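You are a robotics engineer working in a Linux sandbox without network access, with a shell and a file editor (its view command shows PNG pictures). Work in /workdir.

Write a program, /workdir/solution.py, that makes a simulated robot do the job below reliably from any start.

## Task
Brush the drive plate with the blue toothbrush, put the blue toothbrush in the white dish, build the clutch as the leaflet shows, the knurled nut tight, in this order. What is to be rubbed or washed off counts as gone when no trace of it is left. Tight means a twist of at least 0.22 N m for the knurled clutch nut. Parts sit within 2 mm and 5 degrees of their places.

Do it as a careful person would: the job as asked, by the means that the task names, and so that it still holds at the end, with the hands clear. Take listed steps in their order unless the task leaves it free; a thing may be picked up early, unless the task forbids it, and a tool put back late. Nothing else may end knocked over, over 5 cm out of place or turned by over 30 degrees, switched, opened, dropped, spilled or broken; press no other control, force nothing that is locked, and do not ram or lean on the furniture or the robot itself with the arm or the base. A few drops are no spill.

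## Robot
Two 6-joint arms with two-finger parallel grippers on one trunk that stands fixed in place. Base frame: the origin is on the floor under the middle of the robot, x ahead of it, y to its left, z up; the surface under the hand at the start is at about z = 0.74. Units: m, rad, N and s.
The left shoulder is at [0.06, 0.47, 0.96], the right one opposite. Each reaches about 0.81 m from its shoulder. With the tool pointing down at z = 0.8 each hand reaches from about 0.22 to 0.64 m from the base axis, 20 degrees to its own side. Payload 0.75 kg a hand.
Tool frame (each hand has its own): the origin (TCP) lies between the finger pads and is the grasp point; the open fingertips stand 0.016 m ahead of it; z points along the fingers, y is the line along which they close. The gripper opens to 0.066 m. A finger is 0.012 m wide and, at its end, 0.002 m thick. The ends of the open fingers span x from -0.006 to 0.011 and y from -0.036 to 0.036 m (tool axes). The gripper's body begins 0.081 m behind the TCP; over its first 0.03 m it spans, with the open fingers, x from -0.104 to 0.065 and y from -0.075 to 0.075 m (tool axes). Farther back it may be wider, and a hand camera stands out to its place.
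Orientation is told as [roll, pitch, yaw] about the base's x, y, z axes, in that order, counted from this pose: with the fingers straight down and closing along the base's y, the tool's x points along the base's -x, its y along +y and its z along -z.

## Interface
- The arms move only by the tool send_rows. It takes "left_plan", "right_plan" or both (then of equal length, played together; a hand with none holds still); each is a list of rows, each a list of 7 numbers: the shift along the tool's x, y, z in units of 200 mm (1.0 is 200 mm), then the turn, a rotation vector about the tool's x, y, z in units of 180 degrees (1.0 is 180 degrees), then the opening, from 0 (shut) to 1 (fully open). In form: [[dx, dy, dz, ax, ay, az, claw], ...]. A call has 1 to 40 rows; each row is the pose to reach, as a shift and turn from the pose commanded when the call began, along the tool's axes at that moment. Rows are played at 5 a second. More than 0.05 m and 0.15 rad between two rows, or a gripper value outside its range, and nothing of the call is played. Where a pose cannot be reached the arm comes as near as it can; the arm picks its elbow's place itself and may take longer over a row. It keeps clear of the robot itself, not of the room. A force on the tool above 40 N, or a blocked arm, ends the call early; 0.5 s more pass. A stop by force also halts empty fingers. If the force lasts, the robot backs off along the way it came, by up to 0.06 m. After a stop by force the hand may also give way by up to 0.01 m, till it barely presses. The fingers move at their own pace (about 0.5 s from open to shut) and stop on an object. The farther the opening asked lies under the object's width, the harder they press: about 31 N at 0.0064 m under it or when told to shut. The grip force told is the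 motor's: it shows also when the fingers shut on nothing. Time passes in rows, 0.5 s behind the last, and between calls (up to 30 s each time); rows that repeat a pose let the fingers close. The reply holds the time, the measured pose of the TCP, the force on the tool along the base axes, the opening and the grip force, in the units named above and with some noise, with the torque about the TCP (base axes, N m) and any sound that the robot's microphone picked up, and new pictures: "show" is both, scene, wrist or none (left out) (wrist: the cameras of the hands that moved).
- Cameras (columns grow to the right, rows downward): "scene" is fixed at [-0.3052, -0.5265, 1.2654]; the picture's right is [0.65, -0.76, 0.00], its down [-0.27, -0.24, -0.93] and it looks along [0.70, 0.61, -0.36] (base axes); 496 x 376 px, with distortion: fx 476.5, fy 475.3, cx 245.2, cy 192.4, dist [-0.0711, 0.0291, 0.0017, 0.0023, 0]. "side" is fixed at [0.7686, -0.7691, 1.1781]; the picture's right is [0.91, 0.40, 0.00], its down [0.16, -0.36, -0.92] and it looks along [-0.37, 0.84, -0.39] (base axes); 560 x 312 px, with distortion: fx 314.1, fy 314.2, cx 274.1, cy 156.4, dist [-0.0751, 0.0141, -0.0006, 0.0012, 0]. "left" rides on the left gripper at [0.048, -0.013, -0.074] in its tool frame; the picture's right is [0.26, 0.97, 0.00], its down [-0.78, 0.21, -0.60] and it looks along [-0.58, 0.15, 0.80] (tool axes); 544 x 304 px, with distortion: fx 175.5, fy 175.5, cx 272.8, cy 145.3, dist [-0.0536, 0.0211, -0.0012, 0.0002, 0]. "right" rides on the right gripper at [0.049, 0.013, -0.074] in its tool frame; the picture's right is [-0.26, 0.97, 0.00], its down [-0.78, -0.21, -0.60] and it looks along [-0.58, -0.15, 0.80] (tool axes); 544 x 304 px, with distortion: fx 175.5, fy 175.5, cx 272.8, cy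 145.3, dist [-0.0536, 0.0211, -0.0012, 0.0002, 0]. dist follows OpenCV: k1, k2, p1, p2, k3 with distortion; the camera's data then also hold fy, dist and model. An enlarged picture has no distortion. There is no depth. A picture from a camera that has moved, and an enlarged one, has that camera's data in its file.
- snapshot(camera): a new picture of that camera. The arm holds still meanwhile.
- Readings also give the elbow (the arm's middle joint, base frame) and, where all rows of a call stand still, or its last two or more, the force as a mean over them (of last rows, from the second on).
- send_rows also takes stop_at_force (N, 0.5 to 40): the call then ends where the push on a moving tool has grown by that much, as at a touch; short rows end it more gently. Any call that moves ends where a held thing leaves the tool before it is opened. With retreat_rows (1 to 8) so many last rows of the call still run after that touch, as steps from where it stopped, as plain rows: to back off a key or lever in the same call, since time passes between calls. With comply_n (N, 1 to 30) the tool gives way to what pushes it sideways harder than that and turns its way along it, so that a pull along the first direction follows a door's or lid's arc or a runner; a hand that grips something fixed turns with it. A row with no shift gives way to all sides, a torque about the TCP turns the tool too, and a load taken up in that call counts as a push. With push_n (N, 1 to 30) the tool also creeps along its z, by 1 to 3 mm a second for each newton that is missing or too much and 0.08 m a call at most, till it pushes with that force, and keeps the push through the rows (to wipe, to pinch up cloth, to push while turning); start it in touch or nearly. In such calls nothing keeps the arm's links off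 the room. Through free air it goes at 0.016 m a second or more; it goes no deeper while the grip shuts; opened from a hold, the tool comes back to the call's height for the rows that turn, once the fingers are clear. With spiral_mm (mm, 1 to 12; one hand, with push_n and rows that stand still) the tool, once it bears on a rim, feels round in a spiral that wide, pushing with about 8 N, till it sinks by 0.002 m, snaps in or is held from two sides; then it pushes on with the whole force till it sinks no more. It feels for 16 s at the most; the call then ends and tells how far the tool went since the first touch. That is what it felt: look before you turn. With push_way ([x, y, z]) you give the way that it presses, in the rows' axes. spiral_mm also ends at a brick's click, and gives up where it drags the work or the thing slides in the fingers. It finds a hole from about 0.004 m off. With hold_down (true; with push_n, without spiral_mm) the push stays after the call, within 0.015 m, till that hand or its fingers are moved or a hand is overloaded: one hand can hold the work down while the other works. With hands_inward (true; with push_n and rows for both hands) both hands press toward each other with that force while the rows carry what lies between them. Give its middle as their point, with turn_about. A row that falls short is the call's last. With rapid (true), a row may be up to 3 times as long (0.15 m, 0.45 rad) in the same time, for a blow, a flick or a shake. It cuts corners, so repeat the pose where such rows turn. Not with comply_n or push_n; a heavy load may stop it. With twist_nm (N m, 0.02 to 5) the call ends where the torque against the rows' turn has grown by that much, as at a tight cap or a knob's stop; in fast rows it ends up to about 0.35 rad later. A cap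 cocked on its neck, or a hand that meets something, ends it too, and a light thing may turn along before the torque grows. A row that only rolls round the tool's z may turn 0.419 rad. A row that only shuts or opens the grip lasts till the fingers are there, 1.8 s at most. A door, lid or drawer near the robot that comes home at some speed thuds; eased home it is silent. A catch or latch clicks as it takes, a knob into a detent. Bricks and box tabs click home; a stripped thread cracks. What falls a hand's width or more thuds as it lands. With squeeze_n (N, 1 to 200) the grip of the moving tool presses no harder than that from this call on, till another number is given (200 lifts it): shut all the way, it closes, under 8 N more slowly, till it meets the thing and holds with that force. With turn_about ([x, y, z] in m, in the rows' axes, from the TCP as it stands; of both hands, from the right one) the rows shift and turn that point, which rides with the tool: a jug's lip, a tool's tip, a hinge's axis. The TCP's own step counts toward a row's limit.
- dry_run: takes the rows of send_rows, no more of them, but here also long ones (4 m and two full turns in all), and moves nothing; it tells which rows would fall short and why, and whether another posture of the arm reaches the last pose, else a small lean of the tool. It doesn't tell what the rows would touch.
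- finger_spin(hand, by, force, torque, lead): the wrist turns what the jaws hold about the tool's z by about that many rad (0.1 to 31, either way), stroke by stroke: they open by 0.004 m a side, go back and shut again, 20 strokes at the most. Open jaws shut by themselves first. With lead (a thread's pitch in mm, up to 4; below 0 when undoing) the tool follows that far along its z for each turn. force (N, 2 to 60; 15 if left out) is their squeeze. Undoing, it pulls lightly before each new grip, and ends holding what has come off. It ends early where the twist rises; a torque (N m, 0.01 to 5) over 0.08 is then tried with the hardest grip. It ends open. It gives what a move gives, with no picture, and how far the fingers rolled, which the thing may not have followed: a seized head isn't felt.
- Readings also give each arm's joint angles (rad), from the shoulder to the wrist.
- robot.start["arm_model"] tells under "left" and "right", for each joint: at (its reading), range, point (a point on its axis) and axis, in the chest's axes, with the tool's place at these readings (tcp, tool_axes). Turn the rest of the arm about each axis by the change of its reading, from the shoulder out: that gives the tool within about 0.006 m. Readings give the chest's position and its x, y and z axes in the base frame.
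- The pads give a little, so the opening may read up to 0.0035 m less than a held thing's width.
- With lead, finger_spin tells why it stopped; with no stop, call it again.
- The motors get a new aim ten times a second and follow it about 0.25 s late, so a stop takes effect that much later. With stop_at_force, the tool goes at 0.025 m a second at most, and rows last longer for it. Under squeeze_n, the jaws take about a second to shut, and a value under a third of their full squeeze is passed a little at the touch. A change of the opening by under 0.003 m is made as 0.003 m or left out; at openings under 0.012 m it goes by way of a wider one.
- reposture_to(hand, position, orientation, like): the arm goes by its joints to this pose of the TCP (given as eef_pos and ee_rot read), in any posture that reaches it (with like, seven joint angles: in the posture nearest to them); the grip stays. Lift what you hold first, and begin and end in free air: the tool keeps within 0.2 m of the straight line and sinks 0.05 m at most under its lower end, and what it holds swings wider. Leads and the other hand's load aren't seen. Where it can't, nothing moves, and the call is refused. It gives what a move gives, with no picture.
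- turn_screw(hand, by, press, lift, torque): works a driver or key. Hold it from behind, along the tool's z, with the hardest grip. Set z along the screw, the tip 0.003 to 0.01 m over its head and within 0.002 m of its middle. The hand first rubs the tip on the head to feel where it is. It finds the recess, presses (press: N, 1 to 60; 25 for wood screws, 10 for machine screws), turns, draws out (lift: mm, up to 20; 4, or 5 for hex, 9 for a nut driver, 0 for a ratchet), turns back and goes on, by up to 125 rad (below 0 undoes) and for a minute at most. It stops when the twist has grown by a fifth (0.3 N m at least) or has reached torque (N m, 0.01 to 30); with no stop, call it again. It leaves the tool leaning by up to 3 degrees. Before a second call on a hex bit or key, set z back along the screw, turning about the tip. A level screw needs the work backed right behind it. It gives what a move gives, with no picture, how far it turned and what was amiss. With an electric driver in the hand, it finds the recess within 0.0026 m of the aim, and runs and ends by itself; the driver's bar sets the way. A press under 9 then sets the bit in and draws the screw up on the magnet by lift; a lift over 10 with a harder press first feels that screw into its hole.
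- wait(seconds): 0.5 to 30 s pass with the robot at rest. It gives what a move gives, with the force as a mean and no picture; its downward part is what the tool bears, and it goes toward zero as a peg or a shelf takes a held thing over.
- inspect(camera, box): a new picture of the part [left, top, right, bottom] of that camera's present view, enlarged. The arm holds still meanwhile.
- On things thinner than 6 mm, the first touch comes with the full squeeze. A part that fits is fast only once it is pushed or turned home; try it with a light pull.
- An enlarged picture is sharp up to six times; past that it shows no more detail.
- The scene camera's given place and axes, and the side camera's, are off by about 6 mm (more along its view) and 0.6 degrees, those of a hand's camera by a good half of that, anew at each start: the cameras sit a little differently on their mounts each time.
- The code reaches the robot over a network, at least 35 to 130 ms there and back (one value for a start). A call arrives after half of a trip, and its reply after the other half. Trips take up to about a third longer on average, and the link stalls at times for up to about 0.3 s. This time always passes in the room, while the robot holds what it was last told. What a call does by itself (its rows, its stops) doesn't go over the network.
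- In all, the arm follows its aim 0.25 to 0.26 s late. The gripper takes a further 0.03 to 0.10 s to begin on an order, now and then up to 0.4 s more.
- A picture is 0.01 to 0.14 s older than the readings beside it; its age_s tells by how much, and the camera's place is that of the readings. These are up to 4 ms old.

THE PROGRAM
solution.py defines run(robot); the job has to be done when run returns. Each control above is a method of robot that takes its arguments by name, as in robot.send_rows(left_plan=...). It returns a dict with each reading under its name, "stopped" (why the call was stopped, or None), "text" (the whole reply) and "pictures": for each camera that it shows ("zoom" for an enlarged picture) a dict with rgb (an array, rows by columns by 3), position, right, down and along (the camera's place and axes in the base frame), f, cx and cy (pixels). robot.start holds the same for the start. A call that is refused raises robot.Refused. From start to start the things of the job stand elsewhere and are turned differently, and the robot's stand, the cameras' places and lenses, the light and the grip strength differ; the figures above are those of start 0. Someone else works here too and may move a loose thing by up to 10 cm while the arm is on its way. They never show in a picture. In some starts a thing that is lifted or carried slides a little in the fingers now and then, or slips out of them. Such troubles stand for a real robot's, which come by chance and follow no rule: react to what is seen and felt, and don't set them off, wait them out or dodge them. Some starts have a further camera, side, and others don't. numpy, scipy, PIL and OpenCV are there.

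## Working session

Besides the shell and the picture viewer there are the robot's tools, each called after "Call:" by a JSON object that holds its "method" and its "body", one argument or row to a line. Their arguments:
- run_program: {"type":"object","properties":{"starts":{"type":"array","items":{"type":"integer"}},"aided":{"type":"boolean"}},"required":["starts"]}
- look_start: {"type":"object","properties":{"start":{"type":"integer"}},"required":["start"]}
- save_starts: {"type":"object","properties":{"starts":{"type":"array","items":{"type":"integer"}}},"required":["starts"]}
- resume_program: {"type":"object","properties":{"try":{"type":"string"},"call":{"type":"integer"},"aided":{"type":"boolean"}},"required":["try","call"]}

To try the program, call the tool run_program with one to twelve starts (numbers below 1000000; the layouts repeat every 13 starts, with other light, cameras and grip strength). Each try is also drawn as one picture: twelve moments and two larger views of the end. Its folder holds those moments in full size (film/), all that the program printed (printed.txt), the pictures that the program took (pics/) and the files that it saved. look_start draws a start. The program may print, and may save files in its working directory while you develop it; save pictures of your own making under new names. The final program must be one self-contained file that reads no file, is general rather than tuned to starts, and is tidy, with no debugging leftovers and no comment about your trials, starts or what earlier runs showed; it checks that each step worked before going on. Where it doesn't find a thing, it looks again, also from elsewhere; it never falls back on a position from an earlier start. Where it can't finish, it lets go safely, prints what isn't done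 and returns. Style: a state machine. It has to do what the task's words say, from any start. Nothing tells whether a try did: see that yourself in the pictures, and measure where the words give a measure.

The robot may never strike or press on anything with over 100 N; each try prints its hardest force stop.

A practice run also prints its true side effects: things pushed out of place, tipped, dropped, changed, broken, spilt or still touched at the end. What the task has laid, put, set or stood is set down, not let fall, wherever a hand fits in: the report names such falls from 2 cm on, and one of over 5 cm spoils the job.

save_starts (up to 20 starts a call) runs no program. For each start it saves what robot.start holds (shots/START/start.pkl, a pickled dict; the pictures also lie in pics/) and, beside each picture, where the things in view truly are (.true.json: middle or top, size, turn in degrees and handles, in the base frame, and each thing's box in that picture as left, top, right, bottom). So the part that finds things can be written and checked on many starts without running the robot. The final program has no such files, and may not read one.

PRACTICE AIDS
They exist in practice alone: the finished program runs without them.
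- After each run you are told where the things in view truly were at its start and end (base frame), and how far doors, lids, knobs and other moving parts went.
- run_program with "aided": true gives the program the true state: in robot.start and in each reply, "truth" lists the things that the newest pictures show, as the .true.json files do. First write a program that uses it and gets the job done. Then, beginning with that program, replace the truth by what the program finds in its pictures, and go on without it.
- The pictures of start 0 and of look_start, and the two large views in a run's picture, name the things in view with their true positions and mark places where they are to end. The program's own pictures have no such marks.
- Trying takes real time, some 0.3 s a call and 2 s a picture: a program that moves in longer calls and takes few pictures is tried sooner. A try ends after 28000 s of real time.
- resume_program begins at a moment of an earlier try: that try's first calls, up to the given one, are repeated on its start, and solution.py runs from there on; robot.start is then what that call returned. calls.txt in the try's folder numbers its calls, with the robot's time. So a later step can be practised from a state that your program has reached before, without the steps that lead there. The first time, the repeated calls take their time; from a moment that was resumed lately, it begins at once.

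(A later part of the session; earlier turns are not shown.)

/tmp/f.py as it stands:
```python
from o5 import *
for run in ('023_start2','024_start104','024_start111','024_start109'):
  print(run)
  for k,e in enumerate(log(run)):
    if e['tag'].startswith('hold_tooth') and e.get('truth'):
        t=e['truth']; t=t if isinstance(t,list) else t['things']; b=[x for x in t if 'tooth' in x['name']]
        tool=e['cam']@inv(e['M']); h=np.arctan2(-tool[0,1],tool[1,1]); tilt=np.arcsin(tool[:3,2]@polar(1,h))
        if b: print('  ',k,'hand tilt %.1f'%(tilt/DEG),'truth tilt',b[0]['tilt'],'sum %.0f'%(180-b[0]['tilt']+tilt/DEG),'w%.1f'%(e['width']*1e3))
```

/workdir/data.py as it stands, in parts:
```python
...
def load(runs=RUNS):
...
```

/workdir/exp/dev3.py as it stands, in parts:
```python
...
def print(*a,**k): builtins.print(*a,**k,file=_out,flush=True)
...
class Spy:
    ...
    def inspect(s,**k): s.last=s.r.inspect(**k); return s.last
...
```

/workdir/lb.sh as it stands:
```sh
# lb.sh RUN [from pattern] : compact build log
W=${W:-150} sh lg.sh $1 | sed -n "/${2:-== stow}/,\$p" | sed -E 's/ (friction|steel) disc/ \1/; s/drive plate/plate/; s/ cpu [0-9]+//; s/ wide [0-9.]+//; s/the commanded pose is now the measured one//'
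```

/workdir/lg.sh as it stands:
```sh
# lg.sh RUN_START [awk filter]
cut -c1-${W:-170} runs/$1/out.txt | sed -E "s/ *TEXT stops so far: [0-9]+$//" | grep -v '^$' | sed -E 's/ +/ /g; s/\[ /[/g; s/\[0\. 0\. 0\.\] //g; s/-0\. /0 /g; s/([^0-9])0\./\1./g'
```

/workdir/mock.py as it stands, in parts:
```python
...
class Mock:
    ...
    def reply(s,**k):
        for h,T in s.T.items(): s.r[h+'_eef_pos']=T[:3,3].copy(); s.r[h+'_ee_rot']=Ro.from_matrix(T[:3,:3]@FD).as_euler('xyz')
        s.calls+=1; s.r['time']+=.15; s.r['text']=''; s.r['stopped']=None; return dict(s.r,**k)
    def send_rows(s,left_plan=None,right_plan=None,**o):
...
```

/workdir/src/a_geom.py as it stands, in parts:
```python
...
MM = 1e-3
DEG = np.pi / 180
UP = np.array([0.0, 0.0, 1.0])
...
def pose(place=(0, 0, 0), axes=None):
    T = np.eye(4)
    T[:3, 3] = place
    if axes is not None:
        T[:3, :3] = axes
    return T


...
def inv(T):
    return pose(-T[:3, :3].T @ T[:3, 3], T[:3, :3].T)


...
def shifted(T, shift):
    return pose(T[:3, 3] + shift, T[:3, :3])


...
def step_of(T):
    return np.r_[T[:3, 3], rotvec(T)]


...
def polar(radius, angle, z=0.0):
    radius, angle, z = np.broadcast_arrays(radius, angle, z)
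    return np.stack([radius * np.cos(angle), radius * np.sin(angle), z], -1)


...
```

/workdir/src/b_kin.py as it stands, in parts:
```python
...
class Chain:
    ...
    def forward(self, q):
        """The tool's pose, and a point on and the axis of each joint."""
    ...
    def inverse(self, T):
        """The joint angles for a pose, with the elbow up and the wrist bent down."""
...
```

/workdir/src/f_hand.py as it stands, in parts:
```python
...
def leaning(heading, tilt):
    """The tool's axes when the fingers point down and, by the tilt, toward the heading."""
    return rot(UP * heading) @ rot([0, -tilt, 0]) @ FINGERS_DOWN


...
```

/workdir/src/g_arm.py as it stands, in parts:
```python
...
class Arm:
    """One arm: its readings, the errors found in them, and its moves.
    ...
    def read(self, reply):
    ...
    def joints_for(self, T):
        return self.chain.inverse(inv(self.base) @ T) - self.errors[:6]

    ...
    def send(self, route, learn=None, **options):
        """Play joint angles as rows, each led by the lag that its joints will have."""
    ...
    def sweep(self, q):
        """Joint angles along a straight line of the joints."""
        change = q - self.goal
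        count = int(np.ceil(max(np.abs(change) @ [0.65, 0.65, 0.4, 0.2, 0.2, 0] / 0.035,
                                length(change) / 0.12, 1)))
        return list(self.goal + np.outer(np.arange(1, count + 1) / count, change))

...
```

View /workdir/v/a.png

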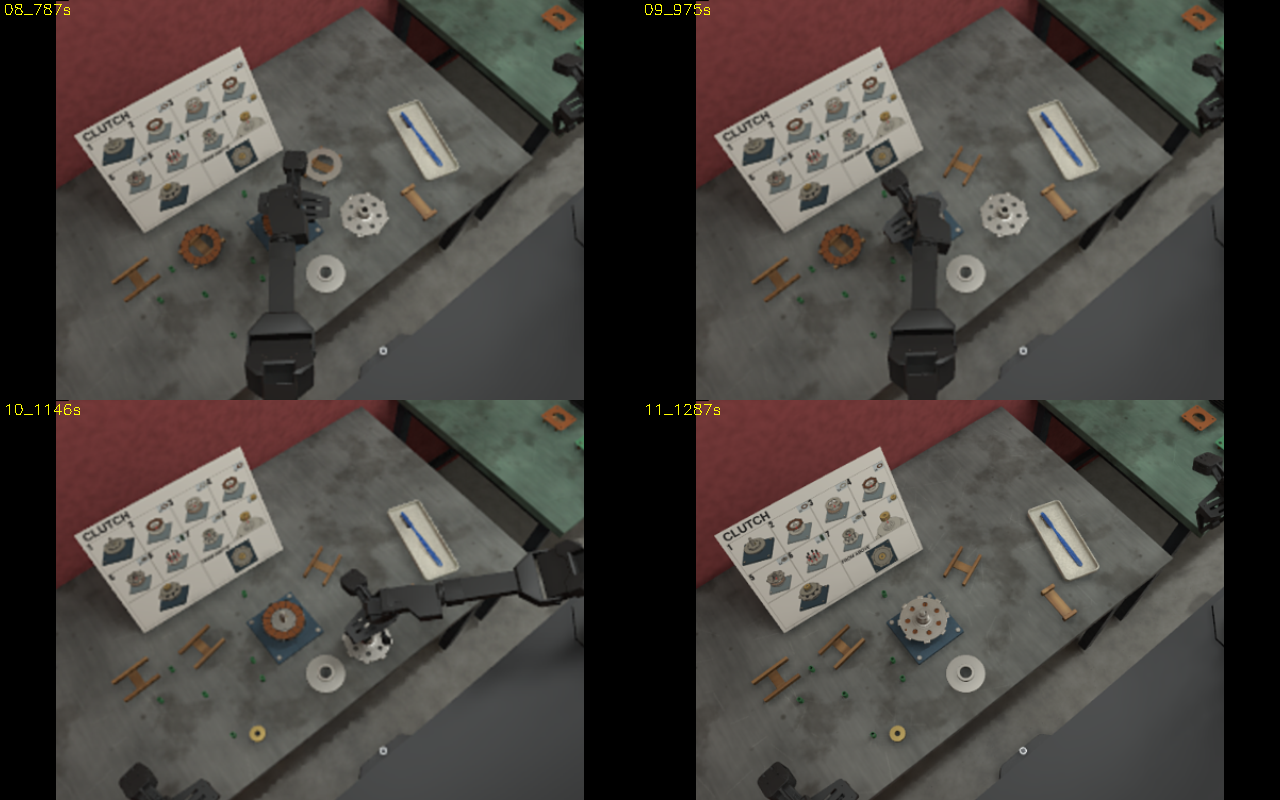

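```bash
cd /workdir && cat > z1.py <<'E'
import cv2,pickle,numpy as np,glob,json
ims=[]
for s in (0,1,3,5,7,9):
    st=pickle.load(open(f'shots/{s}/start.pkl','rb'))
    for cam in ('side','scene'):
        if cam not in st['pictures']: continue
        p=st['pictures'][cam]
        from scipy.spatial.transform import Rotation as R
        for h in ('right',):
            A=R.from_euler('xyz',st[h+'_ee_rot']).as_matrix()@np.diag([-1.,1,-1]); t=np.array(st[h+'_eef_pos'])
            def px(P):
                d=(P@A.T+t)-p['position']; return np.c_[d@p['right'],d@p['down']]/(d@p['along'])[:,None]*p['f']+[p['cx'],p['cy']]
            c=px(np.array([[0,0,-.08]]))[0]; r=55 if cam=='side' else 70
            if not(0<c[0]<p['rgb'].shape[1] and 0<c[1]<p['rgb'].shape[0]): continue
            k=200/r; M=np.array([[k,0,200-k*c[0]],[0,k,200-k*c[1]]]); im=cv2.warpAffine(p['rgb'][:,:,::-1],M,(400,400),flags=cv2.INTER_CUBIC)
            im=np.clip((im/255.)**.6*300,0,255).astype(np.uint8)
            box=np.array([[-104,-75,-81],[65,-75,-81],[65,75,-81],[-104,75,-81]])*1e-3
            cv2.polylines(im,[((px(box)-c)*k+200).astype(np.int32)],True,(0,255,255))
            cv2.circle(im,tuple(((px(np.array([[.049,.013,-.074]]))-c)*k+200)[0].astype(int)),3,(0,0,255),-1)
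            ims.append(im)
ims=ims[:6]
while len(ims)%3: ims.append(ims[0]*0)
cv2.imwrite('v/a.png',np.vstack([np.hstack(ims[i:i+3]) for i in range(0,len(ims),3)]))
E
python3 z1.py
```

```text
(no output)
```

View /workdir/v/a.png

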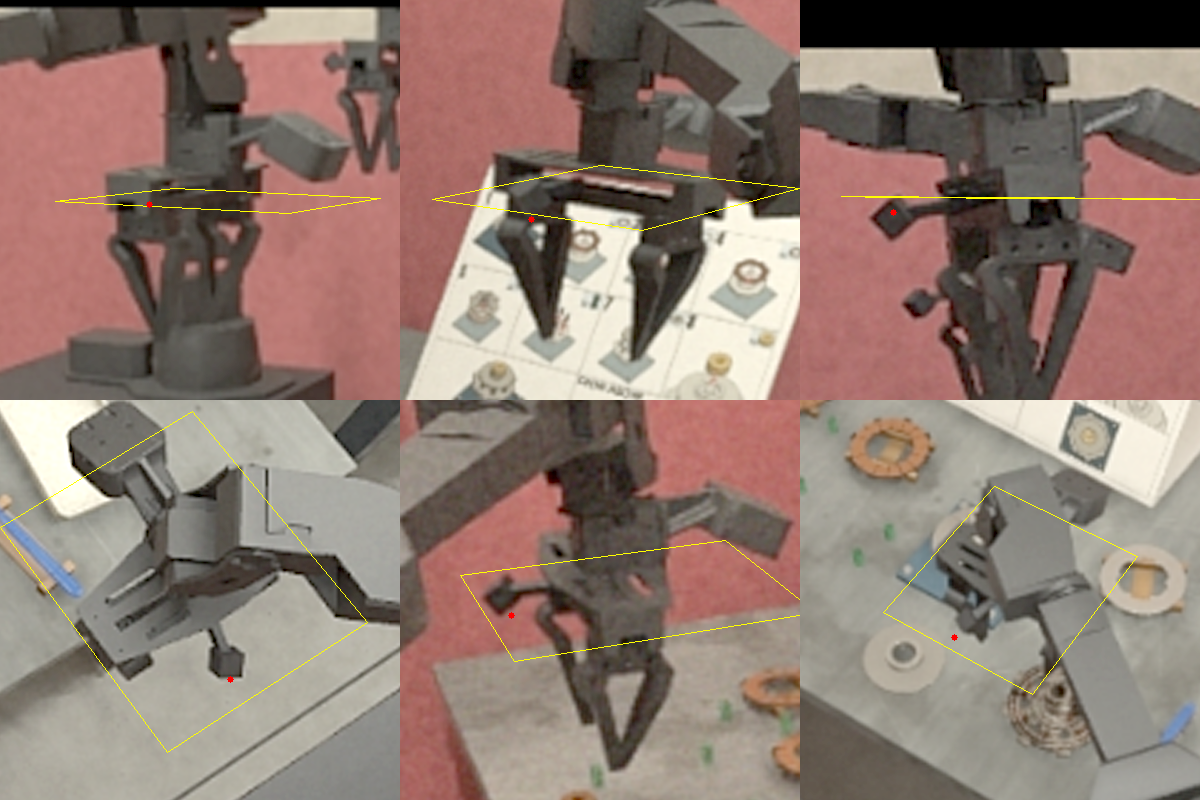

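```bash
cd /workdir && sh lb.sh 026_start27 | head -120
```

```text
== stow t=650 
 55 sight dish .92 44 [.8 -5.6 -.3 0 . -1.3] T(587,-354,4) d[1 -2 6] y-98/-7 tNone
 place t13 h -10 s.564
 56 hold toothbrush 1.00 44 [-2.2 .1 -.1 . -.2 . ] w10.9 T(590,-352,32) d[-3 -2 0] y0/1 t179
 set [.7 .3 .8] [.6 1.2 3.8] w10.9
 57 sight toothbrush .97 128 [-3.4 . 3.1 .1 -2.9 -.2] T(590,-353,8) d[-6 -3 4] y0/0 t176
 58 sight dish 1.00 122 [-3. -.2 .6 0 -.1 -.1] T(587,-354,4) d[-2 -2 6] y-98/-7 tNone
== clear_jig t=675 
== shift t=675 
 shiftplan left spring c inf False
 shiftplan right spring c 1.6 ('(410,60) lean 0', 't30 h -27 s.546')
 59 sight spring .99 93 [.2 .9 .5 0 0 . ] T(593,-34,11) d[-2 -1 1] y-94/0 t0
 shiftplan right spring c 1.6 ('(410,60) lean 0', 't30 h -27 s.546')
 grip right t30 h 6 s.585 w10 
 60 sight spring .96 90 [-.2 . .1 0 . . ] T(593,-34,11) d[-2 -1 1] y-94/0 t0
 take [.3 . -.2] [-6.2 -5.2 1.8] w27.1
 closed [1.2 1.2 .6] [3.5 2.3 .1] w10.2
 61 hold spring .92 55 [.4 1.1 .4 .3 .1 .2] w10.2 T(590,-35,39) d[-2 -1 1] y-94/0 t1
 62 hold spring .92 55 [-1. .3 . 0 .2 0 ] w10.2 T(410,60,31) d[-2 -1 0] y-108/-14 t0
 set [-.2 -.4 .7] [-3.6 -6.2 3.4] w10.2
== clear_jig t=716 
== take_part t=716 friction
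 63 sight friction .96 248 [-1.3 .2 -.8 -.2 .1 -2.7] T(712,212,16) d[-1 -3 -1] y-92/-3 t0
 64 sight disc rest .63 57 [1.8 .3 -.1 .1 .1 -4.7] 
 cost 1.7 grip left t35 h 16 s.577 w24 
 65 sight friction .93 188 [-.5 . .2 0 -.2 -.1] T(712,212,16) d[-1 -3 0] y-92/-3 t0
 take [-.2 .7 -.5] [-8.4 3.5 2.2] w35.0
 closed [. -.2 .2] [-5.6 2.6 . ] w23.1
 66 hold friction .90 156 [1.4 .2 .3 -.3 -.9 .5] w23.1 T(710,214,39) d[-1 -3 0] y-91/-2 t0
== fit_part t=762 friction
 place t34 h 32 s.570
 67 hold friction .90 158 [.2 -.1 .1 .1 .1 .1] w23.1 T(620,70,112) d[-2 -1 0] y-89/0 t0
 68 hold friction .83 145 [-.2 -.2 0 .1 . 0 ] w23.1 T(619,69,62) d[-2 -1 0] y-90/0 t5
 69 sight jig .76 67 [-.8 .6 .5 -.1 .2 -.4] 
 disc [.17 -.58 1.37] yaw .1 dip 5.0 [1. -1.4 2.2]
 disc [-.2 .32 -.86] yaw .2 dip 5.0 [2.7 -2. .9]
== check_seat t=795 
 70 sight friction .95 116 [.3 .7 0 .1 -.2 .3] T(620,70,48) d[-2 -1 0] y-90/0 t0
== take_part t=795 steel
 71 sight steel .91 287 [-.1 .8 .5 0 -.1 16.6] T(697,-146,15) d[-1 -1 1] y-104/17 t0
 72 sight disc rest .62 56 [1.7 .4 -.1 .1 . 6.7] 
== shift t=822 
 shiftplan left steel c inf False
 shiftplan right steel c 7.2 ('(413,-4) lean 4', 't41 h -41 s.526')
 73 sight plate .84 287 [.5 .1 .4 . . 0 ] T(452,-90,17) d[-2 -2 1] y67/67 t0
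 74 sight steel .91 290 [.2 . . 0 -.1 0 ] T(697,-146,15) d[-1 -1 0] y-104/17 t0
 shiftplan right steel c 7.1 ('(413,-4) lean 4', 't41 h -41 s.527')
 grip right t40 h 17 s.577 w23 
 75 sight steel .94 275 [-.6 .5 -1.8 -.2 .1 -.1] T(697,-146,15) d[-2 -1 -2] y-104/17 t0
 take [-.1 .2 .8] [-8.2 -3. 2.2] w34.0
 closed [1. 1.1 2.3] [-.8 -.7 -.9] w22.1
 76 hold steel .85 163 [1.3 .7 3.3 .1 -.6 -.2] w22.1 T(694,-145,39) d[-2 -1 1] y-103/17 t1
 77 hold steel .89 174 [-.3 .4 .1 0 .2 .1] w22.1 T(415,-3,25) d[-2 -2 1] y-135/-14 t4
 set [1.9 .4 3.7] [-3.4 -5.5 5. ] w22.1
== take_part t=887 steel
 78 sight steel .99 280 [.3 1.8 -.5 -.5 -.1 -.6] T(417,-2,5) d[-1 0 -1] y-135/-16 t5
 cost 3.0 grip left t34 h -55 s.558 w23 
 79 sight steel .90 199 [-.8 -1.1 .3 -.3 .1 0 ] T(417,-2,5) d[-2 -1 0] y-135/-16 t5
 take [-1.9 1.1 -2.6] [-6.5 5.9 2.3] w34.0
 take [-.5 .4 -.7] [-4.9 5.1 2.8] w34.0
 closed [.5 -.3 -.4] [-5.3 4.8 .8] w22.1
 80 hold steel .88 165 [.3 -.2 .5 .1 -.1 -.3] w22.1 T(415,1,30) d[-2 -1 -1] y-136/-16 t4
== fit_part t=937 steel
 place t30 h 33 s.584
 81 hold steel .89 169 [-.1 .1 -.3 . .1 0 ] w22.1 T(618,69,108) d[-2 -1 0] y-31/89 t1
 82 hold steel .86 162 [-.1 0 0 -.1 -.1 .1] w22.1 T(618,71,62) d[-1 -1 0] y-29/90 t5
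 83 sight jig .81 57 [-.3 0 .6 -.2 .1 -.1] 
 disc [2.1 1.02 2.61] yaw .1 dip 5.0 [.8 -.4 1.8]
 disc [1.22 .04 4.18] yaw .3 dip 5.0 [1.1 -.2 3.1]
 disc [.73 .39 3.17] yaw .3 dip 5.0 [-3.5 2.3 2.1]
 disc [.38 1. .84] yaw .4 dip 5.0 [-.2 -1.1 7.5]
 disc [.01 .72 2.02] yaw .2 dip 5.0 [-.4 -.7 2.4]
 disc [1.08 .02 3.87] yaw .3 dip 5.0 [1.5 -.5 1.9]
 disc [.63 1.03 1.31] yaw .3 dip 5.0 [1.6 -1.2 3. ]
 disc [-3.94 -.39 2.15] yaw .1 dip 5.0 [-11.3 8. 5.4]
 TEXT stopped in row 2 (left hand): the force on the tool passed its limit at 41 N (the readings are from after the stop); the commanded pose is now
== check_seat t=985 
 84 sight steel .70 99 [1.9 2.3 3. -.1 1.6 .8] T(615,71,56) d[0 0 -2] y-30/90 t0
 85 sight steel .95 250 [.5 4.1 4.3 -.1 .1 .4] T(615,71,56) d[-2 -2 0] y-30/90 t0
 86 sight steel .91 237 [1.1 4.6 4. 0 .1 .3] T(615,71,56) d[-2 -1 -1] y-30/90 t0
Trouble: the steel does not sit in its place.
== recover t=991 
== take_part t=992 steel
 87 sight steel .91 245 [-.6 -.3 .4 .1 0 .1] T(615,71,56) d[-2 -2 0] y-30/90 t0
 cost 21.1== shift t=995 
 shiftplan left steel c 23.8 ('(413,-4) lean 4', 't38 h 41 s.521')
 shiftplan right steel c inf False
 grip left t40 h 33 s.555 w23 flush
 88 sight steel .90 175 [.9 .1 -.2 -.3 -.2 . ] T(615,71,56) d[-2 -1 0] y-30/90 t0
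 take [.6 . 1.3] [.1 -.6 4.3] w34.0
 closed [-.3 -1.5 1.3] [-3. 1.3 5.3] w21.8
 89 hold steel .86 170 [-.3 .5 .4 -1. .4 .1] w21.8 T(613,74,77) d[-2 -1 0] y-29/90 t1
== fit_part t=1029 steel
 place t39 h 33 s.560
 90 hold steel .90 196 [.1 .2 .2 .1 . 0 ] w21.8 T(618,70,112) d[-1 -1 0] y-30/90 t0
 TEXT stopped in row 4 (left hand): the held thing left the tool; 
Trouble: the steel slipped out of the hand.
== recover t=1035 
== take_part t=1038 steel
 91 sight steel .00 0 [-4.3 -25.4 5.8 -6.9 -.6 -29.8] T(626,54,55) d[18 11 -48] y-33/60 t7
== search t=1041 
Trouble: no steel is to be found.
== recover t=1160 
== take_part t=1160 steel
== search t=1160 
Trouble: no steel is to be found.
== recover t=1250 
== take_part t=1250 steel
== search t=1250 
Trouble: no steel is to be found.
== recover t=1352 
== take_part t=1352 steel
== search t=1352 
Trouble: no steel is to be found.
== recover t=1442 
== take_part t=1442 steel
== search t=1442 
Trouble: no steel is to be found.
== recover t=1544 
== take_part t=1544 steel
```

```bash
cd /workdir && cat lib.py r1.py; cat > z2.py <<'E'
import pickle,sys,numpy as np
np.set_printoptions(precision=2,suppress=True,linewidth=190,floatmode='fixed',sign=' ')
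L=pickle.load(open(f'runs/{sys.argv[1]}/log.pkl','rb')); D=np.pi/180
for m in L['moves']:
    if float(sys.argv[2])<=m['t']<=float(sys.argv[3]):
        r=m['route']; cmd=r[-1]+m['lag'][:,0]+m['lag'][:,1]*m['side']
        print('%5.0f %-9s n%2d'%(m['t'],m['by'][:9],len(r)),'miss',(m['q']-r[-1])/D,'cmd-q',(cmd-m['q'])/D,'side',m['side'].round().astype(int),'last',(r[-1]-r[max(-len(r),-5)])/D,'F%.0f'%m['force'][2])
print(m['lag'].T/D)
E
python3 z2.py 026_start27 945 986; python3 z2.py 026_start29 745 787
```

```text
import glob,os
for _f in sorted(glob.glob('/workdir/src/[a-z]_*.py')): exec(compile(open(_f).read(),_f,'exec'),globals())
from lib import *
import pickle,sys
np.set_printoptions(precision=1,suppress=True,linewidth=170)
L=pickle.load(open(f'runs/{sys.argv[1]}/log.pkl','rb'))
class R: pass
r=R(); r.start=L['start']; a=Arm(r,'right'); a.errors=L['errors']['right']
t0,t1=float(sys.argv[2]),float(sys.argv[3])
for m in L['moves']:
    if m['hand']=='right' and t0<m['t']<t1:
        g=m['route'][-1]; aim=a.chain.inverse(m['aim']); T,G,A=a.tool_at(m['q']),a.tool_at(g),a.tool_at(aim)
        b=a.bearing(T[:3,3]); Rb=rot(UP*-b)
        print('%.0f %-7s n%2d'%(m['t'],m['by'][:7],len(m['route'])),'aim-q',(aim-m['q'])/DEG,'tool-goal(r,t,z)',Rb@(move(T,TIP)-move(G,TIP))*1e3,'z %.1f aimz %.1f'%((move(T,TIP)[2]-TABLE)*1e3,(move(A,TIP)[2]-TABLE)*1e3),'F',Rb@m['force'])
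  946 fit_disc  n 6 miss [-0.10 -0.14  0.31  0.07 -0.23 -0.13] cmd-q [ 0.14 -0.14  0.18 -0.98 -0.17  0.60] side [ 1  1 -1 -1  1  1] last [ 0.82  3.76 -3.31 -2.73  1.63  0.63] F1
  948 poise     n 7 miss [ 0.09 -0.08 -0.15 -0.06  0.01 -0.22] cmd-q [-0.22 -0.19  1.29 -0.85 -0.78  0.69] side [-1  1  1 -1 -1  1] last [-0.00  0.58  0.59 -0.26 -1.05  0.57] F2
  950 poise     n 8 miss [-0.01 -0.06  0.26  0.13 -0.31 -0.21] cmd-q [-0.18 -0.16  0.97 -1.00 -0.46  0.82] side [-1  1  1 -1 -1  1] last [-0.00  0.58  0.59 -0.26 -1.05  0.57] F2
  952 poise     n 8 miss [ 0.02  0.07  0.21 -0.06 -0.36  0.15] cmd-q [-0.20 -0.25  0.87 -0.89 -0.22  0.59] side [-1  1  1 -1 -1  1] last [-0.00  0.58  0.59 -0.26 -1.05  0.57] F1
  954 poise     n 8 miss [ 0.03  0.39 -0.37 -0.08  0.72  0.28] cmd-q [-0.23 -0.61  1.32 -0.83 -1.09  0.37] side [-1  1  1 -1 -1  1] last [-0.00  0.58  0.59 -0.26 -1.05  0.57] F1
  957 poise     n 8 miss [-0.07  0.51  0.06  0.02 -0.19 -0.00] cmd-q [-0.15 -0.97  1.11 -0.89 -0.61  0.49] side [-1  1  1 -1 -1  1] last [-0.00  0.57  0.59 -0.26 -1.05  0.57] F2
  960 poise     n 8 miss [-0.05 -0.06 -0.52  0.14  0.25 -0.36] cmd-q [-0.13 -0.71  1.65 -1.02 -0.93  0.84] side [-1  1  1 -1 -1  1] last [-0.00  0.57  0.59 -0.26 -1.05  0.57] F1
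  962 poise     n 8 miss [ 0.02 -0.19  0.31  0.10 -0.32 -0.14] cmd-q [-0.17 -0.54  1.13 -1.06 -0.51  0.84] side [-1  1  1 -1 -1  1] last [-0.00  0.57  0.59 -0.26 -1.05  0.57] F-1
  964 poise     n 8 miss [ 0.03 -0.24  0.23 -0.08  0.29  0.34] cmd-q [-0.19 -0.37  1.02 -0.94 -0.93  0.45] side [-1  1  1 -1 -1  1] last [-0.00  0.57  0.59 -0.26 -1.05  0.57] F1
  966 fit_disc  n 7 miss [-0.16 -0.30  0.14 -0.16 -0.25  0.03] cmd-q [-0.02 -0.17  0.98 -0.81 -0.56  0.56] side [-1  1  1 -1 -1  1] last [-0.01  0.71  0.52 -0.28 -1.10  0.60] F2
  968 fit_disc  n 8 miss [-0.14 -0.10 -0.60  0.05  0.35 -0.02] cmd-q [-0.04 -0.37  1.71 -1.02 -1.16  0.60] side [-1  1  1 -1 -1  1] last [-0.01  0.71  0.51 -0.28 -1.10  0.61] F3
  970 fit_disc  n 8 miss [-0.13  0.07 -0.76 -0.09  0.46 -0.04] cmd-q [-0.05 -0.54  1.88 -0.88 -1.27  0.62] side [-1  1  1 -1 -1  1] last [-0.01  0.72  0.50 -0.29 -1.10  0.61] F2
  972 fit_disc  n 8 miss [-0.22 -0.01 -0.16 -0.07 -0.04  0.25] cmd-q [ 0.04 -0.46  1.27 -0.90 -0.77  0.33] side [-1  1  1 -1 -1  1] last [-0.01  0.72  0.50 -0.29 -1.09  0.61] F8
  975 fit_disc  n 8 miss [-0.27 -0.24  0.06  0.07 -0.11 -0.07] cmd-q [ 0.09 -0.22  1.06 -1.04 -0.71  0.65] side [-1  1  1 -1 -1  1] last [-0.01  0.72  0.50 -0.28 -1.10  0.61] F2
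  977 fit_disc  n 8 miss [-0.24 -0.17 -0.34 -0.15  0.06  0.07] cmd-q [ 0.06 -0.30  1.46 -0.82 -0.87  0.51] side [-1  1  1 -1 -1  1] last [-0.01  0.71  0.51 -0.28 -1.10  0.61] F2
  979 fit_disc  n 8 miss [-0.35  0.05 -0.37 -0.01  0.03 -0.05] cmd-q [ 0.17 -0.52  1.49 -0.97 -0.85  0.63] side [-1  1  1 -1 -1  1] last [-0.01  0.72  0.50 -0.29 -1.09  0.61] F3
  981 fit_disc  n 8 miss [-0.01 -0.21 -0.25  0.06  0.93 -0.33] cmd-q [-0.17 -0.26  1.36 -1.03 -1.74  0.92] side [-1  1  1 -1 -1  1] last [-0.01  0.72  0.50 -0.29 -1.09  0.61] F5
  982 release   n 4 miss [-0.05 -0.04 -0.29 -0.30  1.61 -0.25] cmd-q [-0.04 -0.85  1.08 -0.59 -2.24  0.75] side [ 0  0  0  0  0  0] last [ 0.00  0.00  0.00  0.00  0.00  0.00] F3
  985 release   n11 miss [-0.07 -0.30  1.70 -0.58 -1.37  0.85] cmd-q [ 0.06 -1.03 -1.22 -0.21  0.92 -0.43] side [ 1 -1 -1  1  1 -1] last [ 0.02 -0.95 -1.40  0.40  2.13 -1.08] F-3
[[ 0.04  0.27 -0.70  0.09 -0.01  0.03]
 [ 0.05  0.49  0.37  0.08  0.19  0.03]]
  747 fit_part  n20 miss [ 0.05 -0.11 -0.23 -0.79 -0.22  0.24] cmd-q [-0.12 -0.13  0.60  0.06 -0.44 -0.03] side [ 1  1  1  1 -1 -1] last [ 0.00  0.89  1.45  0.06 -2.34 -0.12] F1
  750 fit_disc  n 6 miss [-0.05 -0.11 -0.34 -0.08  0.36  0.31] cmd-q [-0.23 -0.04  0.90  0.00 -0.83 -0.30] side [-1  1  1  1 -1 -1] last [-1.13  1.82  0.80  4.04 -2.05 -2.67] F2
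  752 poise     n 7 miss [-0.05  0.01 -0.52 -0.11  0.35  0.37] cmd-q [-0.23 -0.16  1.08  0.03 -0.82 -0.36] side [-1  1  1  1 -1 -1] last [-0.00  0.71  0.43  0.13 -1.13 -0.22] F1
  754 poise     n 8 miss [-0.03 -0.02 -0.11 -0.02 -0.01  0.13] cmd-q [-0.22 -0.14  1.00  0.01 -0.69 -0.36] side [-1  1  1  1 -1 -1] last [-0.00  0.71  0.43  0.13 -1.13 -0.22] F1
  756 poise     n 8 miss [-0.06 -0.00  0.01  0.26 -0.01 -0.45] cmd-q [-0.17 -0.14  0.94 -0.26 -0.68  0.14] side [-1  1  1  1 -1 -1] last [-0.00  0.71  0.43  0.13 -1.13 -0.22] F2
  759 poise     n 8 miss [-0.04  0.00  0.00 -0.43  0.18  0.52] cmd-q [-0.16 -0.14  0.94  0.28 -0.86 -0.56] side [-1  1  1  1 -1 -1] last [-0.00  0.71  0.43  0.13 -1.13 -0.22] F1
  761 poise     n 8 miss [-0.05  0.02  0.34  0.17 -0.36  0.05] cmd-q [-0.13 -0.17  0.61 -0.07 -0.43 -0.40] side [-1  1  1  1 -1 -1] last [-0.00  0.71  0.43  0.13 -1.13 -0.22] F2
  763 poise     n 8 miss [-0.03  0.02 -0.22  0.30  0.15 -0.55] cmd-q [-0.12 -0.18  0.97 -0.30 -0.73  0.17] side [-1  1  1  1 -1 -1] last [-0.00  0.71  0.43  0.13 -1.13 -0.22] F2
  766 poise     n 8 miss [-0.03 -0.02  0.22 -0.49 -0.20  0.47] cmd-q [-0.10 -0.15  0.66  0.31 -0.47 -0.53] side [-1  1  1  1 -1 -1] last [-0.00  0.71  0.43  0.13 -1.13 -0.22] F2
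  768 fit_disc  n 7 miss [ 0.12 -0.29 -0.15  0.13  0.18 -0.32] cmd-q [-0.23  0.13  0.90 -0.02 -0.73 -0.01] side [-1  1  1  1 -1 -1] last [-0.00  0.83  0.41  0.15 -1.22 -0.25] F4
  770 fit_disc  n 8 miss [ 0.16 -0.24 -0.03 -0.17 -0.06 -0.06] cmd-q [-0.27  0.09  0.77  0.28 -0.49 -0.27] side [-1  1  1  1 -1 -1] last [-0.00  0.83  0.41  0.15 -1.22 -0.25] F1
  772 fit_disc  n 8 miss [ 0.03 -0.07 -0.29  0.08  0.25 -0.10] cmd-q [-0.14 -0.09  1.03  0.03 -0.80 -0.24] side [-1  1  1  1 -1 -1] last [-0.00  0.83  0.41  0.15 -1.22 -0.25] F2
  774 fit_disc  n 8 miss [-0.01 -0.10 -0.29  0.23  0.31 -0.22] cmd-q [-0.10 -0.06  1.04 -0.12 -0.86 -0.12] side [-1  1  1  1 -1 -1] last [-0.00  0.83  0.41  0.15 -1.22 -0.25] F2
  776 fit_disc  n 8 miss [-0.05 -0.08 -0.15  0.07 -0.00 -0.13] cmd-q [-0.06 -0.08  0.89  0.04 -0.55 -0.20] side [-1  1  1  1 -1 -1] last [-0.00  0.83  0.41  0.15 -1.22 -0.25] F2
  778 fit_disc  n 8 miss [-0.14 -0.26  0.16  0.10  0.00 -0.29] cmd-q [ 0.03  0.10  0.59  0.02 -0.55 -0.04] side [-1  1  1  1 -1 -1] last [-0.00  0.83  0.41  0.15 -1.22 -0.25] F2
  781 fit_disc  n 8 miss [ 0.01 -0.30 -0.05  0.32  0.01 -0.65] cmd-q [-0.12  0.14  0.79 -0.20 -0.56  0.32] side [-1  1  1  1 -1 -1] last [-0.00  0.83  0.41  0.15 -1.22 -0.25] F2
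  783 fit_disc  n 8 miss [ 0.10 -0.25  0.26  0.12 -0.28 -0.59] cmd-q [-0.21  0.09  0.48 -0.01 -0.27  0.26] side [-1  1  1  1 -1 -1] last [-0.00  0.83  0.41  0.15 -1.22 -0.25] F1
  784 release   n 4 miss [ 0.17  0.11  0.20  0.45 -0.09 -0.49] cmd-q [-0.29 -0.64  0.55 -0.33 -0.46  0.16] side [-1  0  1  1 -1 -1] last [ 0.00  0.00  0.00  0.00  0.00  0.00] F-0
  787 release   n11 miss [ 0.00  0.79  0.50  0.32 -0.23 -0.38] cmd-q [ 0.05 -1.70 -0.00 -0.39 -0.13  0.19] side [ 1 -1 -1 -1  1  1] last [ 0.05 -1.03 -1.30 -0.10  2.36  0.31] F-3
[[-0.09 -0.63  0.45 -0.87 -0.60  0.35]
 [ 0.08  0.52  0.13  0.11  0.09  0.10]]
```

```bash
cd /workdir && ls exp runs | tr '\n' ' '; head -c 1500 runs/026_start29/calls.txt; for f in a3 a4 a5; do echo "--- $f"; head -c 900 $f.py; done
```

```text
exp: dev.py dev2.py dev3.py e1.py e10.py e2.py e3.py e4.py e5.py e6.py e7.py e8.py e9.py rig.py  runs: 002_start10 003_start10 004_start0 004_start1 004_start11 004_start12 004_start2 004_start3 004_start4 004_start5 004_start6 004_start7 004_start8 004_start9 005_start8 006_start2 007_start2 008_start10 008_start2 009_start2 010_start2 011_start2 012_start0 012_start10 012_start20 013_start2 014_start2 015_start2 016_start17 016_start2 017_start17 018_start17 019_start17 019_start2 019_start31 020_start0 020_start10 020_start2 020_start7 021_start0 021_start10 021_start2 021_start7 022_start0 022_start10 022_start2 022_start7 023_start0 023_start10 023_start2 023_start7 024_start104 024_start105 024_start109 024_start111 025_start14 025_start16 025_start18 025_start22 026_start24 026_start27 026_start29 026_start33 1 8.6 s send_rows
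2 12.6 s send_rows
3 21.2 s send_rows
4 24.2 s send_rows
5 24.3 s inspect
6 25.7 s send_rows
7 25.8 s inspect
8 27.5 s send_rows
9 27.6 s inspect
10 29.0 s send_rows
11 29.1 s inspect
12 34.3 s send_rows
13 34.4 s inspect
14 40.2 s send_rows
15 40.3 s inspect
16 44.7 s send_rows
17 44.8 s inspect
18 51.2 s send_rows
19 51.3 s inspect
20 56.5 s send_rows
21 56.6 s inspect
22 64.6 s send_rows
23 64.7 s inspect
24 69.5 s send_rows
25 69.5 s inspect
26 72.2 s send_rows
27 72.2 s inspect
28 75.2 s send_rows
29 75.3 s inspect
30 80.2 s send_rows
31 80.2 s inspect
32 86.0 s send_rows
33 86.0 s inspect
34 93.0 s send_rows
35 93.1 s inspect
36 99.8 s send_rows
37 99.9 s inspect
38 108.2 s send_rows
39 108.2 s inspect
40 117.5 s send_rows
41 123.3 s send_rows
42 128.5 s send_rows
43 128.6 s inspect
44 130.0 s send_rows
45 130.1 s inspect
46 131.8 s send_rows
47 131.9 s inspect
48 133.4 s send_rows
49 133.4 s inspect
50 138.7 s send_rows
51 138.8 s inspect
52 144.8 s send_rows
53 144.9 s inspect
54 149.3 s send_rows
55 149.4 s inspect
56 153.0 s send_rows
57 153.1 s inspect
58 158.3 s send_rows
59 158.3 s inspect
60 164.6 s send_rows
61 164.7 s inspect
62 169.8 s send_rows
63 169.9 s inspect
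64 175.4 s send_rows
65 175.5 s inspect
66 180.0 s send_rows
67 180.1 s inspect
68 185.4 s send_rows
69 185.5 s inspect
70 194.2 s send_rows
71 197.8 s send_rows
72 206.5 s send_rows
73 212.8 s send_rows
74 212.8 s inspect
75 226.8 s send_rows
76 233.0 s send_rows
77 241.6 s send_r--- a3
import pickle,sys,numpy as np
D=np.pi/180
f=lambda x:' '.join('%5.2f'%v for v in x)
logs=[pickle.load(open(d+'/log.pkl','rb')) for d in sys.argv[1:]]
for rs in zip(*logs): print('%-8s'%rs[0][0],*['| '+f(r[5][:3]*1e3-r[1][-1][:3])+' p%5.2f'%(r[5][4]/D) for r in rs])
--- a4
import pickle,sys,numpy as np
D=np.pi/180
f=lambda x:' '.join('%5.2f'%v for v in x)
log=pickle.load(open(sys.argv[1]+'/log.pkl','rb')); q0=log[0][3]
for r in log:
    j=np.array(r[7])[[0,1,3,4,5,6]]
    print('%-5s %5.1f'%(r[0],r[6]),f((r[3]-q0)[[0,1,2,4]]/D),'|',f((j-q0)/D),'|',f((r[2]-j)/D))
--- a5
import pickle,sys,numpy as np
D=np.pi/180
f=lambda x:' '.join('%5.2f'%v for v in x)
log=pickle.load(open(sys.argv[1]+'/log.pkl','rb')); q0=log[0][3]
for r in log:
    j=np.array(r[7])[[0,1,3,4,5,6]]
    print('%-6s %5.1f'%(r[0],r[6]),f((r[3]-q0)[[0,1,2,4]]/D),'|',f((j-q0)[[0,1,2,4]]/D),'| xyz',f(r[5][:3]*1e3),'| tau',f(r[4][[1,2,4]]))
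```

```bash
cd /workdir && cat mk.py; cat src/a_geom.py | sed -n 1,94p; cat src/e_view.py | head -60
```

```text
"""mk.py exp/x.py : solution.py = src modules + that file"""
import sys,glob
mods=sorted(glob.glob('/workdir/src/[a-z]_*.py'))
open('/workdir/solution.py','w').write(''.join(open(f).read() for f in mods+sys.argv[1:]))
"""Brush the drive plate, put the toothbrush in its dish and build the clutch.

The hands' cameras find the things by fitting their known shapes to the pictures, and the same
fits correct the arms' readings. The right hand brushes and the left hand builds. The class Job,
at the end of this file, is the state machine.
"""

from functools import cache
from itertools import product

import cv2
import numpy as np
from scipy.spatial import cKDTree
from scipy.spatial.transform import Rotation

MM = 1e-3
DEG = np.pi / 180
UP = np.array([0.0, 0.0, 1.0])
FINGERS_DOWN = np.diag([-1.0, 1.0, -1.0])


# ----------------------------------------------------------------------------- poses

def rot(vector):
    return cv2.Rodrigues(np.asarray(vector, float))[0]


def rotvec(matrix):
    return Rotation.from_matrix(matrix[:3, :3]).as_rotvec()


def pose(place=(0, 0, 0), axes=None):
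    T = np.eye(4)
    T[:3, 3] = place
    if axes is not None:
        T[:3, :3] = axes
    return T


def flat(x, y, z, yaw=0.0):
    return pose((x, y, z), rot(UP * yaw))


def inv(T):
    return pose(-T[:3, :3].T @ T[:3, 3], T[:3, :3].T)


def move(T, points):
    return np.asarray(points) @ T[:3, :3].T + T[:3, 3]


def shifted(T, shift):
    return pose(T[:3, 3] + shift, T[:3, :3])


def nudge(step):
    """The pose that shifts by step[:3] and turns by step[3:]."""
    return pose(step[:3], rot(step[3:]))


def step_of(T):
    return np.r_[T[:3, 3], rotvec(T)]


def carry(T):
    """The matrix that takes a small step from the frame T to the frame that T is given in."""
    R = T[:3, :3]
    return np.block([[R, np.cross(T[:3, 3], R.T).T], [np.zeros((3, 3)), R]])


def yaw_of(T):
    return np.arctan2(T[1, 0], T[0, 0])


def tilt_of(T):
    return np.arccos(np.clip(abs(T[2, 2]), 0, 1))


def wrap(angle, period=2 * np.pi):
    return (angle + period / 2) % period - period / 2


def unit(v):
    return v / np.maximum(np.linalg.norm(v, axis=-1, keepdims=True), 1e-12)


def polar(radius, angle, z=0.0):
    radius, angle, z = np.broadcast_arrays(radius, angle, z)
    return np.stack([radius * np.cos(angle), radius * np.sin(angle), z], -1)


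def length(v):
    return float(np.linalg.norm(v))


# ----------------------------------------------------------------------------- pictures

class View:
    """An enlarged (pinhole) picture. Poses of things are given in its camera's frame."""

    def __init__(self, picture):
        self.rgb = picture["rgb"]
        self.f, self.centre = picture["f"], np.array([picture["cx"], picture["cy"]])
        axes = np.column_stack([picture["right"], picture["down"], picture["along"]])
        self.told = pose(picture["position"], Rotation.from_matrix(axes).as_matrix())
        self.size = np.array(self.rgb.shape[1::-1])
        self.smooth = cv2.GaussianBlur(np.sqrt(self.rgb.astype(np.float32) + 4) * 8, (0, 0), 0.7)
        self.free = np.ones(self.rgb.shape[:2], np.uint8)
        self._slopes = {}

    def pixels(self, points):
        return self.centre + self.f * points[..., :2] / np.maximum(points[..., 2:], 1e-4)

    def rays(self, pixels):
        pixels = np.asarray(pixels, float)
        return np.concatenate([(pixels - self.centre) / self.f, np.ones_like(pixels[..., :1])], -1)

    def open_at(self, pixels, border=3):
        inside = np.all((pixels > border) & (pixels < self.size - 1 - border), -1)
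        index = np.clip(np.round(pixels), 0, self.size - 1).astype(int)
        return inside & (self.free[index[..., 1], index[..., 0]] > 0)

    def sample(self, pixels, image=None):
        pixels = pixels.astype(np.float32)
        return cv2.remap(self.smooth if image is None else image, pixels[..., 0], pixels[..., 1],
                         cv2.INTER_LINEAR, borderMode=cv2.BORDER_REPLICATE)

    def outline(self, shape, T, others=()):
        """The visible edge points of a shape: points, pixels, normals, weights, plain sides."""
        points, tangents, weight, plain = shape.edges(inv(T)[:3, 3])
        points, tangents = move(T, points), tangents @ T[:3, :3].T
        pixels = self.pixels(points)
        along = self.pixels(points + 1e-4 * tangents) - pixels
        seen = np.linalg.norm(along, axis=1) * points[:, 2] / (self.f * 1e-4)
        weight = weight * self.open_at(pixels) * np.minimum(1, 1.5 * seen) * (points[:, 2] > 0.02)
        for other, place in others:
            back = inv(place)
            weight = weight * ~other.hides(move(back, points), back[:3, 3], 0.4 * MM)
        return points, pixels, unit(along)[:, ::-1] * [-1, 1], weight, plain

    def edges_across(self, pixels, normals, plain, reach):
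        """Offsets along the normals at which the picture has an edge, and their strengths."""
        offsets = np.arange(-reach - 6.5, reach + 6.6, 0.5)
        tangents = normals[:, ::-1] * [1, -1]
        line = pixels[:, None] + offsets[:, None] * normals[:, None]
        profile = sum(self.sample(line + side * tangents[:, None]) for side in (-2, -1, 0, 1, 2)) / 5
        slope = np.linalg.norm(profile[:, 3:] - profile[:, :-3], axis=2) / 1.5
        before, here, after = slope[:, 10:-12], slope[:, 11:-11], slope[:, 12:-10]
        peak = (here > before) & (here >= after)
        fine = 0.25 * (before - after) / np.minimum(before - 2 * here + after, -1e-6)
        mean = cv2.blur(slope, (7, 1))
        beside = np.where(plain[:, None] > 0, mean[:, 19:-3], mean[:, 3:-19]) * np.abs(plain[:, None])
        return (offsets[12:-13] + 0.25 + np.clip(fine, -0.3, 0.3),
                peak * here ** 2 / (here ** 2 + EDGE_SLOPE ** 2 + (5 * beside) ** 2))
```

```bash
cd /workdir && cat > exp/e11.py <<'E'

import pickle
def run(robot):
    R=Arm(robot,'right'); L=Arm(robot,'left'); pics=[]; log=[]
    cam=robot.start['pictures']['side']; P=np.array([.42,-.3,1.06]); b=np.arctan2(*(P-cam['position'])[1::-1])
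    for yaw,w in ((b-np.pi/2,1),(b-np.pi/2,.15),(b-np.pi,.15),(b-np.pi,1)):
        R.claw=w; R.send(R.sweep(R.joints_for(pose(P,leaning(yaw,0))))); R.send([R.goal]*3)
        d=P+UP*.06-cam['position']; c=np.array([d@cam['right'],d@cam['down']])/(d@cam['along'])*cam['f']+[cam['cx'],cam['cy']]
        z=robot.inspect(camera='side',box=[int(c[0]-95),int(c[1]-53),int(c[0]+95),int(c[1]+53)])['pictures']['zoom']; pics.append((z,R.told,R.width))
    def raw(tag,poses,**o):
        rows=[[*(step_of(inv(L.aim)@a)/[.2,.2,.2,np.pi,np.pi,np.pi]).tolist(),.3] for a in poses]
        r=robot.send_rows(left_plan=rows,**o); L.read(r); L.aim=poses[-1]
        log.append((tag,r['time'],L.chain.inverse(poses[-1]),L.q,poses[-1],L.told,r['stopped'],r['text']))
    F=lambda q:L.chain.forward(q)[0]
    L.claw=.3
    for name,T in (('far',pose(L.chain.shoulder+polar(.69,.25,-.09),leaning(.25+33*DEG,30*DEG))),('mid',pose(L.chain.shoulder+polar(.5,.25,-.09),leaning(.25,10*DEG)))):
        q0=L.chain.inverse(T); L.goal=L.q; L.send(L.sweep(q0)); raw(name+' go',[T]*3); E=np.eye(6)*DEG
        for k in range(6): raw(name+' still',[T])
        for k in range(14): raw(name+' roll',[F(q0-3*E[5]),F(q0-3*E[5]),T,T])
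        for k in range(24): raw(name+' rollx',[F(q0-3*E[5]),F(q0-3*E[5])]+[F(q0+.06*k*E[5])]*2)
        for k in range(20): raw(name+' rollstep',[F(q0+(1.5+.1*k)*E[5])])
        for k in range(24): raw(name+' swingx',[F(q0-1*E[0]),F(q0-1*E[0])]+[F(q0+.012*k*E[0])]*2)
        up=lambda z:shifted(T,UP*z*MM)
        for k in range(14): raw(name+' updown',[up(12),up(24),up(24),up(16),up(8),up(4),T,T])
        for k in range(14): raw(name+' updownslow',[up(12),up(24),up(24),up(16),up(8),up(4),up(2),up(1),T,T,T,T])
        s=np.array([.4,2.2,1.4,1,1.2,1])*DEG*[1,1,1,1,-1,1]
        for k in range(14): raw(name+' joints',[F(q0-s),F(q0-s),F(q0-.5*s),F(q0-.2*s),T,T])
    pickle.dump((pics,log),open('log.pkl','wb'))
E
python3 mk.py exp/e11.py
```

```text
(no output)
```

Call:
{"method": "run_program", "body": {
  "starts": [0],
  "aided": true
}}

```text
start 0: the program crashed; ended at 188 s after 147 calls; force stops 0; side effects: none; picture: runs/027_start0/film.png
truly, at the start (base frame, m): blue toothbrush middle [0.425, -0.091, 0.755], turned -1.0 degrees; drive plate middle [0.376, 0.01, 0.757], turned 92.0 degrees; brush dish top [0.516, -0.233, 0.744], turned -61.0 degrees; friction disc middle [0.624, 0.383, 0.756], turned -93.0 degrees; steel disc middle [0.602, 0.032, 0.755], turned -97.0 degrees; friction disc middle [0.5, 0.594, 0.756], turned -87.0 degrees; clutch spring middle [0.588, 0.644, 0.751], turned 51.0 degrees; clutch spring middle [0.304, 0.544, 0.751], turned 44.0 degrees; clutch spring middle [0.342, 0.492, 0.751], turned 169.0 degrees; clutch spring middle [0.517, 0.097, 0.751], turned 39.0 degrees; clutch spring middle [0.529, 0.368, 0.751], turned -132.0 degrees; clutch spring middle [0.641, 0.242, 0.751], turned 62.0 degrees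; clutch spring middle [0.585, 0.112, 0.751], turned -40.0 degrees; spring cover middle [0.434, 0.395, 0.746], turned 138.0 degrees; knurled clutch nut middle [0.382, 0.213, 0.747], turned 6.0 degrees; brush rest middle [0.404, -0.091, 0.748], turned 0.0 degrees
truly, at the end (base frame, m): blue toothbrush middle [0.425, -0.091, 0.755], turned -1.0 degrees; drive plate middle [0.376, 0.01, 0.757], turned 92.0 degrees; brush dish top [0.516, -0.233, 0.744], turned -61.0 degrees; friction disc middle [0.624, 0.383, 0.756], turned -93.0 degrees; steel disc middle [0.602, 0.032, 0.755], turned -97.0 degrees; friction disc middle [0.5, 0.594, 0.756], turned -87.0 degrees; clutch spring middle [0.588, 0.644, 0.751], turned 51.0 degrees; clutch spring middle [0.304, 0.544, 0.751], turned 44.0 degrees; clutch spring middle [0.342, 0.492, 0.751], turned 169.0 degrees; clutch spring middle [0.517, 0.097, 0.751], turned 39.0 degrees; clutch spring middle [0.529, 0.368, 0.751], turned -132.0 degrees; clutch spring middle [0.641, 0.242, 0.751], turned 62.0 degrees; clutch spring middle [0.585, 0.112, 0.751], turned -40.0 degrees; spring cover middle [0.434, 0.395, 0.746], turned 138.0 degrees; knurled clutch nut middle [0.382, 0.213, 0.747], turned 6.0 degrees; white dish middle [0.516, -0.233, 0.75], turned -61.0 degrees
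Traceback (most recent call last):
  File "solution.py", line 2382, in run
    q0=L.chain.inverse(T); L.goal=L.q; L.send(L.sweep(q0)); raw(name+' go',[T]*3); E=np.eye(6)*DEG
                                                            ~~~^^^^^^^^^^^^^^^^^^
  File "solution.py", line 2377, in raw
    r=robot.send_rows(left_plan=rows,**o); L.read(r); L.aim=poses[-1]
Refused: row 1 steps farther than a row can; nothing moved
```

```bash
cd /workdir && python3 - <<'E'
s=open('exp/e11.py').read()
s=s.replace("def run(robot):\n    R=Arm(robot,'right'); L=Arm(robot,'left'); pics=[]; log=[]","pics=[]; log=[]\ndef run(robot):\n    try: go(robot)\n    finally: pickle.dump((pics,log),open('log.pkl','wb'))\ndef go(robot):\n    R=Arm(robot,'right'); L=Arm(robot,'left')")
s=s.replace("L.send(L.sweep(q0)); raw(name+' go',[T]*3)","print(L.send(L.sweep(q0)),L.reply['text'][-300:],q0); L.send(L.sweep(q0)); raw(name+' go',[T]*3)")
s=s.replace("    pickle.dump((pics,log),open('log.pkl','wb'))\n","",1) if s.count("    pickle.dump((pics,log),open('log.pkl','wb'))\n")>0 else s
open('exp/e11.py','w').write(s)
E
tail -5 exp/e11.py; tail -4 runs/027_start0/calls.txt; python3 mk.py exp/e11.py
```

```text
        up=lambda z:shifted(T,UP*z*MM)
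        for k in range(14): raw(name+' updown',[up(12),up(24),up(24),up(16),up(8),up(4),T,T])
        for k in range(14): raw(name+' updownslow',[up(12),up(24),up(24),up(16),up(8),up(4),up(2),up(1),T,T,T,T])
        s=np.array([.4,2.2,1.4,1,1.2,1])*DEG*[1,1,1,1,-1,1]
        for k in range(14): raw(name+' joints',[F(q0-s),F(q0-s),F(q0-.5*s),F(q0-.2*s),T,T])
143 182.9 s send_rows
144 184.7 s send_rows
145 186.4 s send_rows
146 187.4 s send_rows
```

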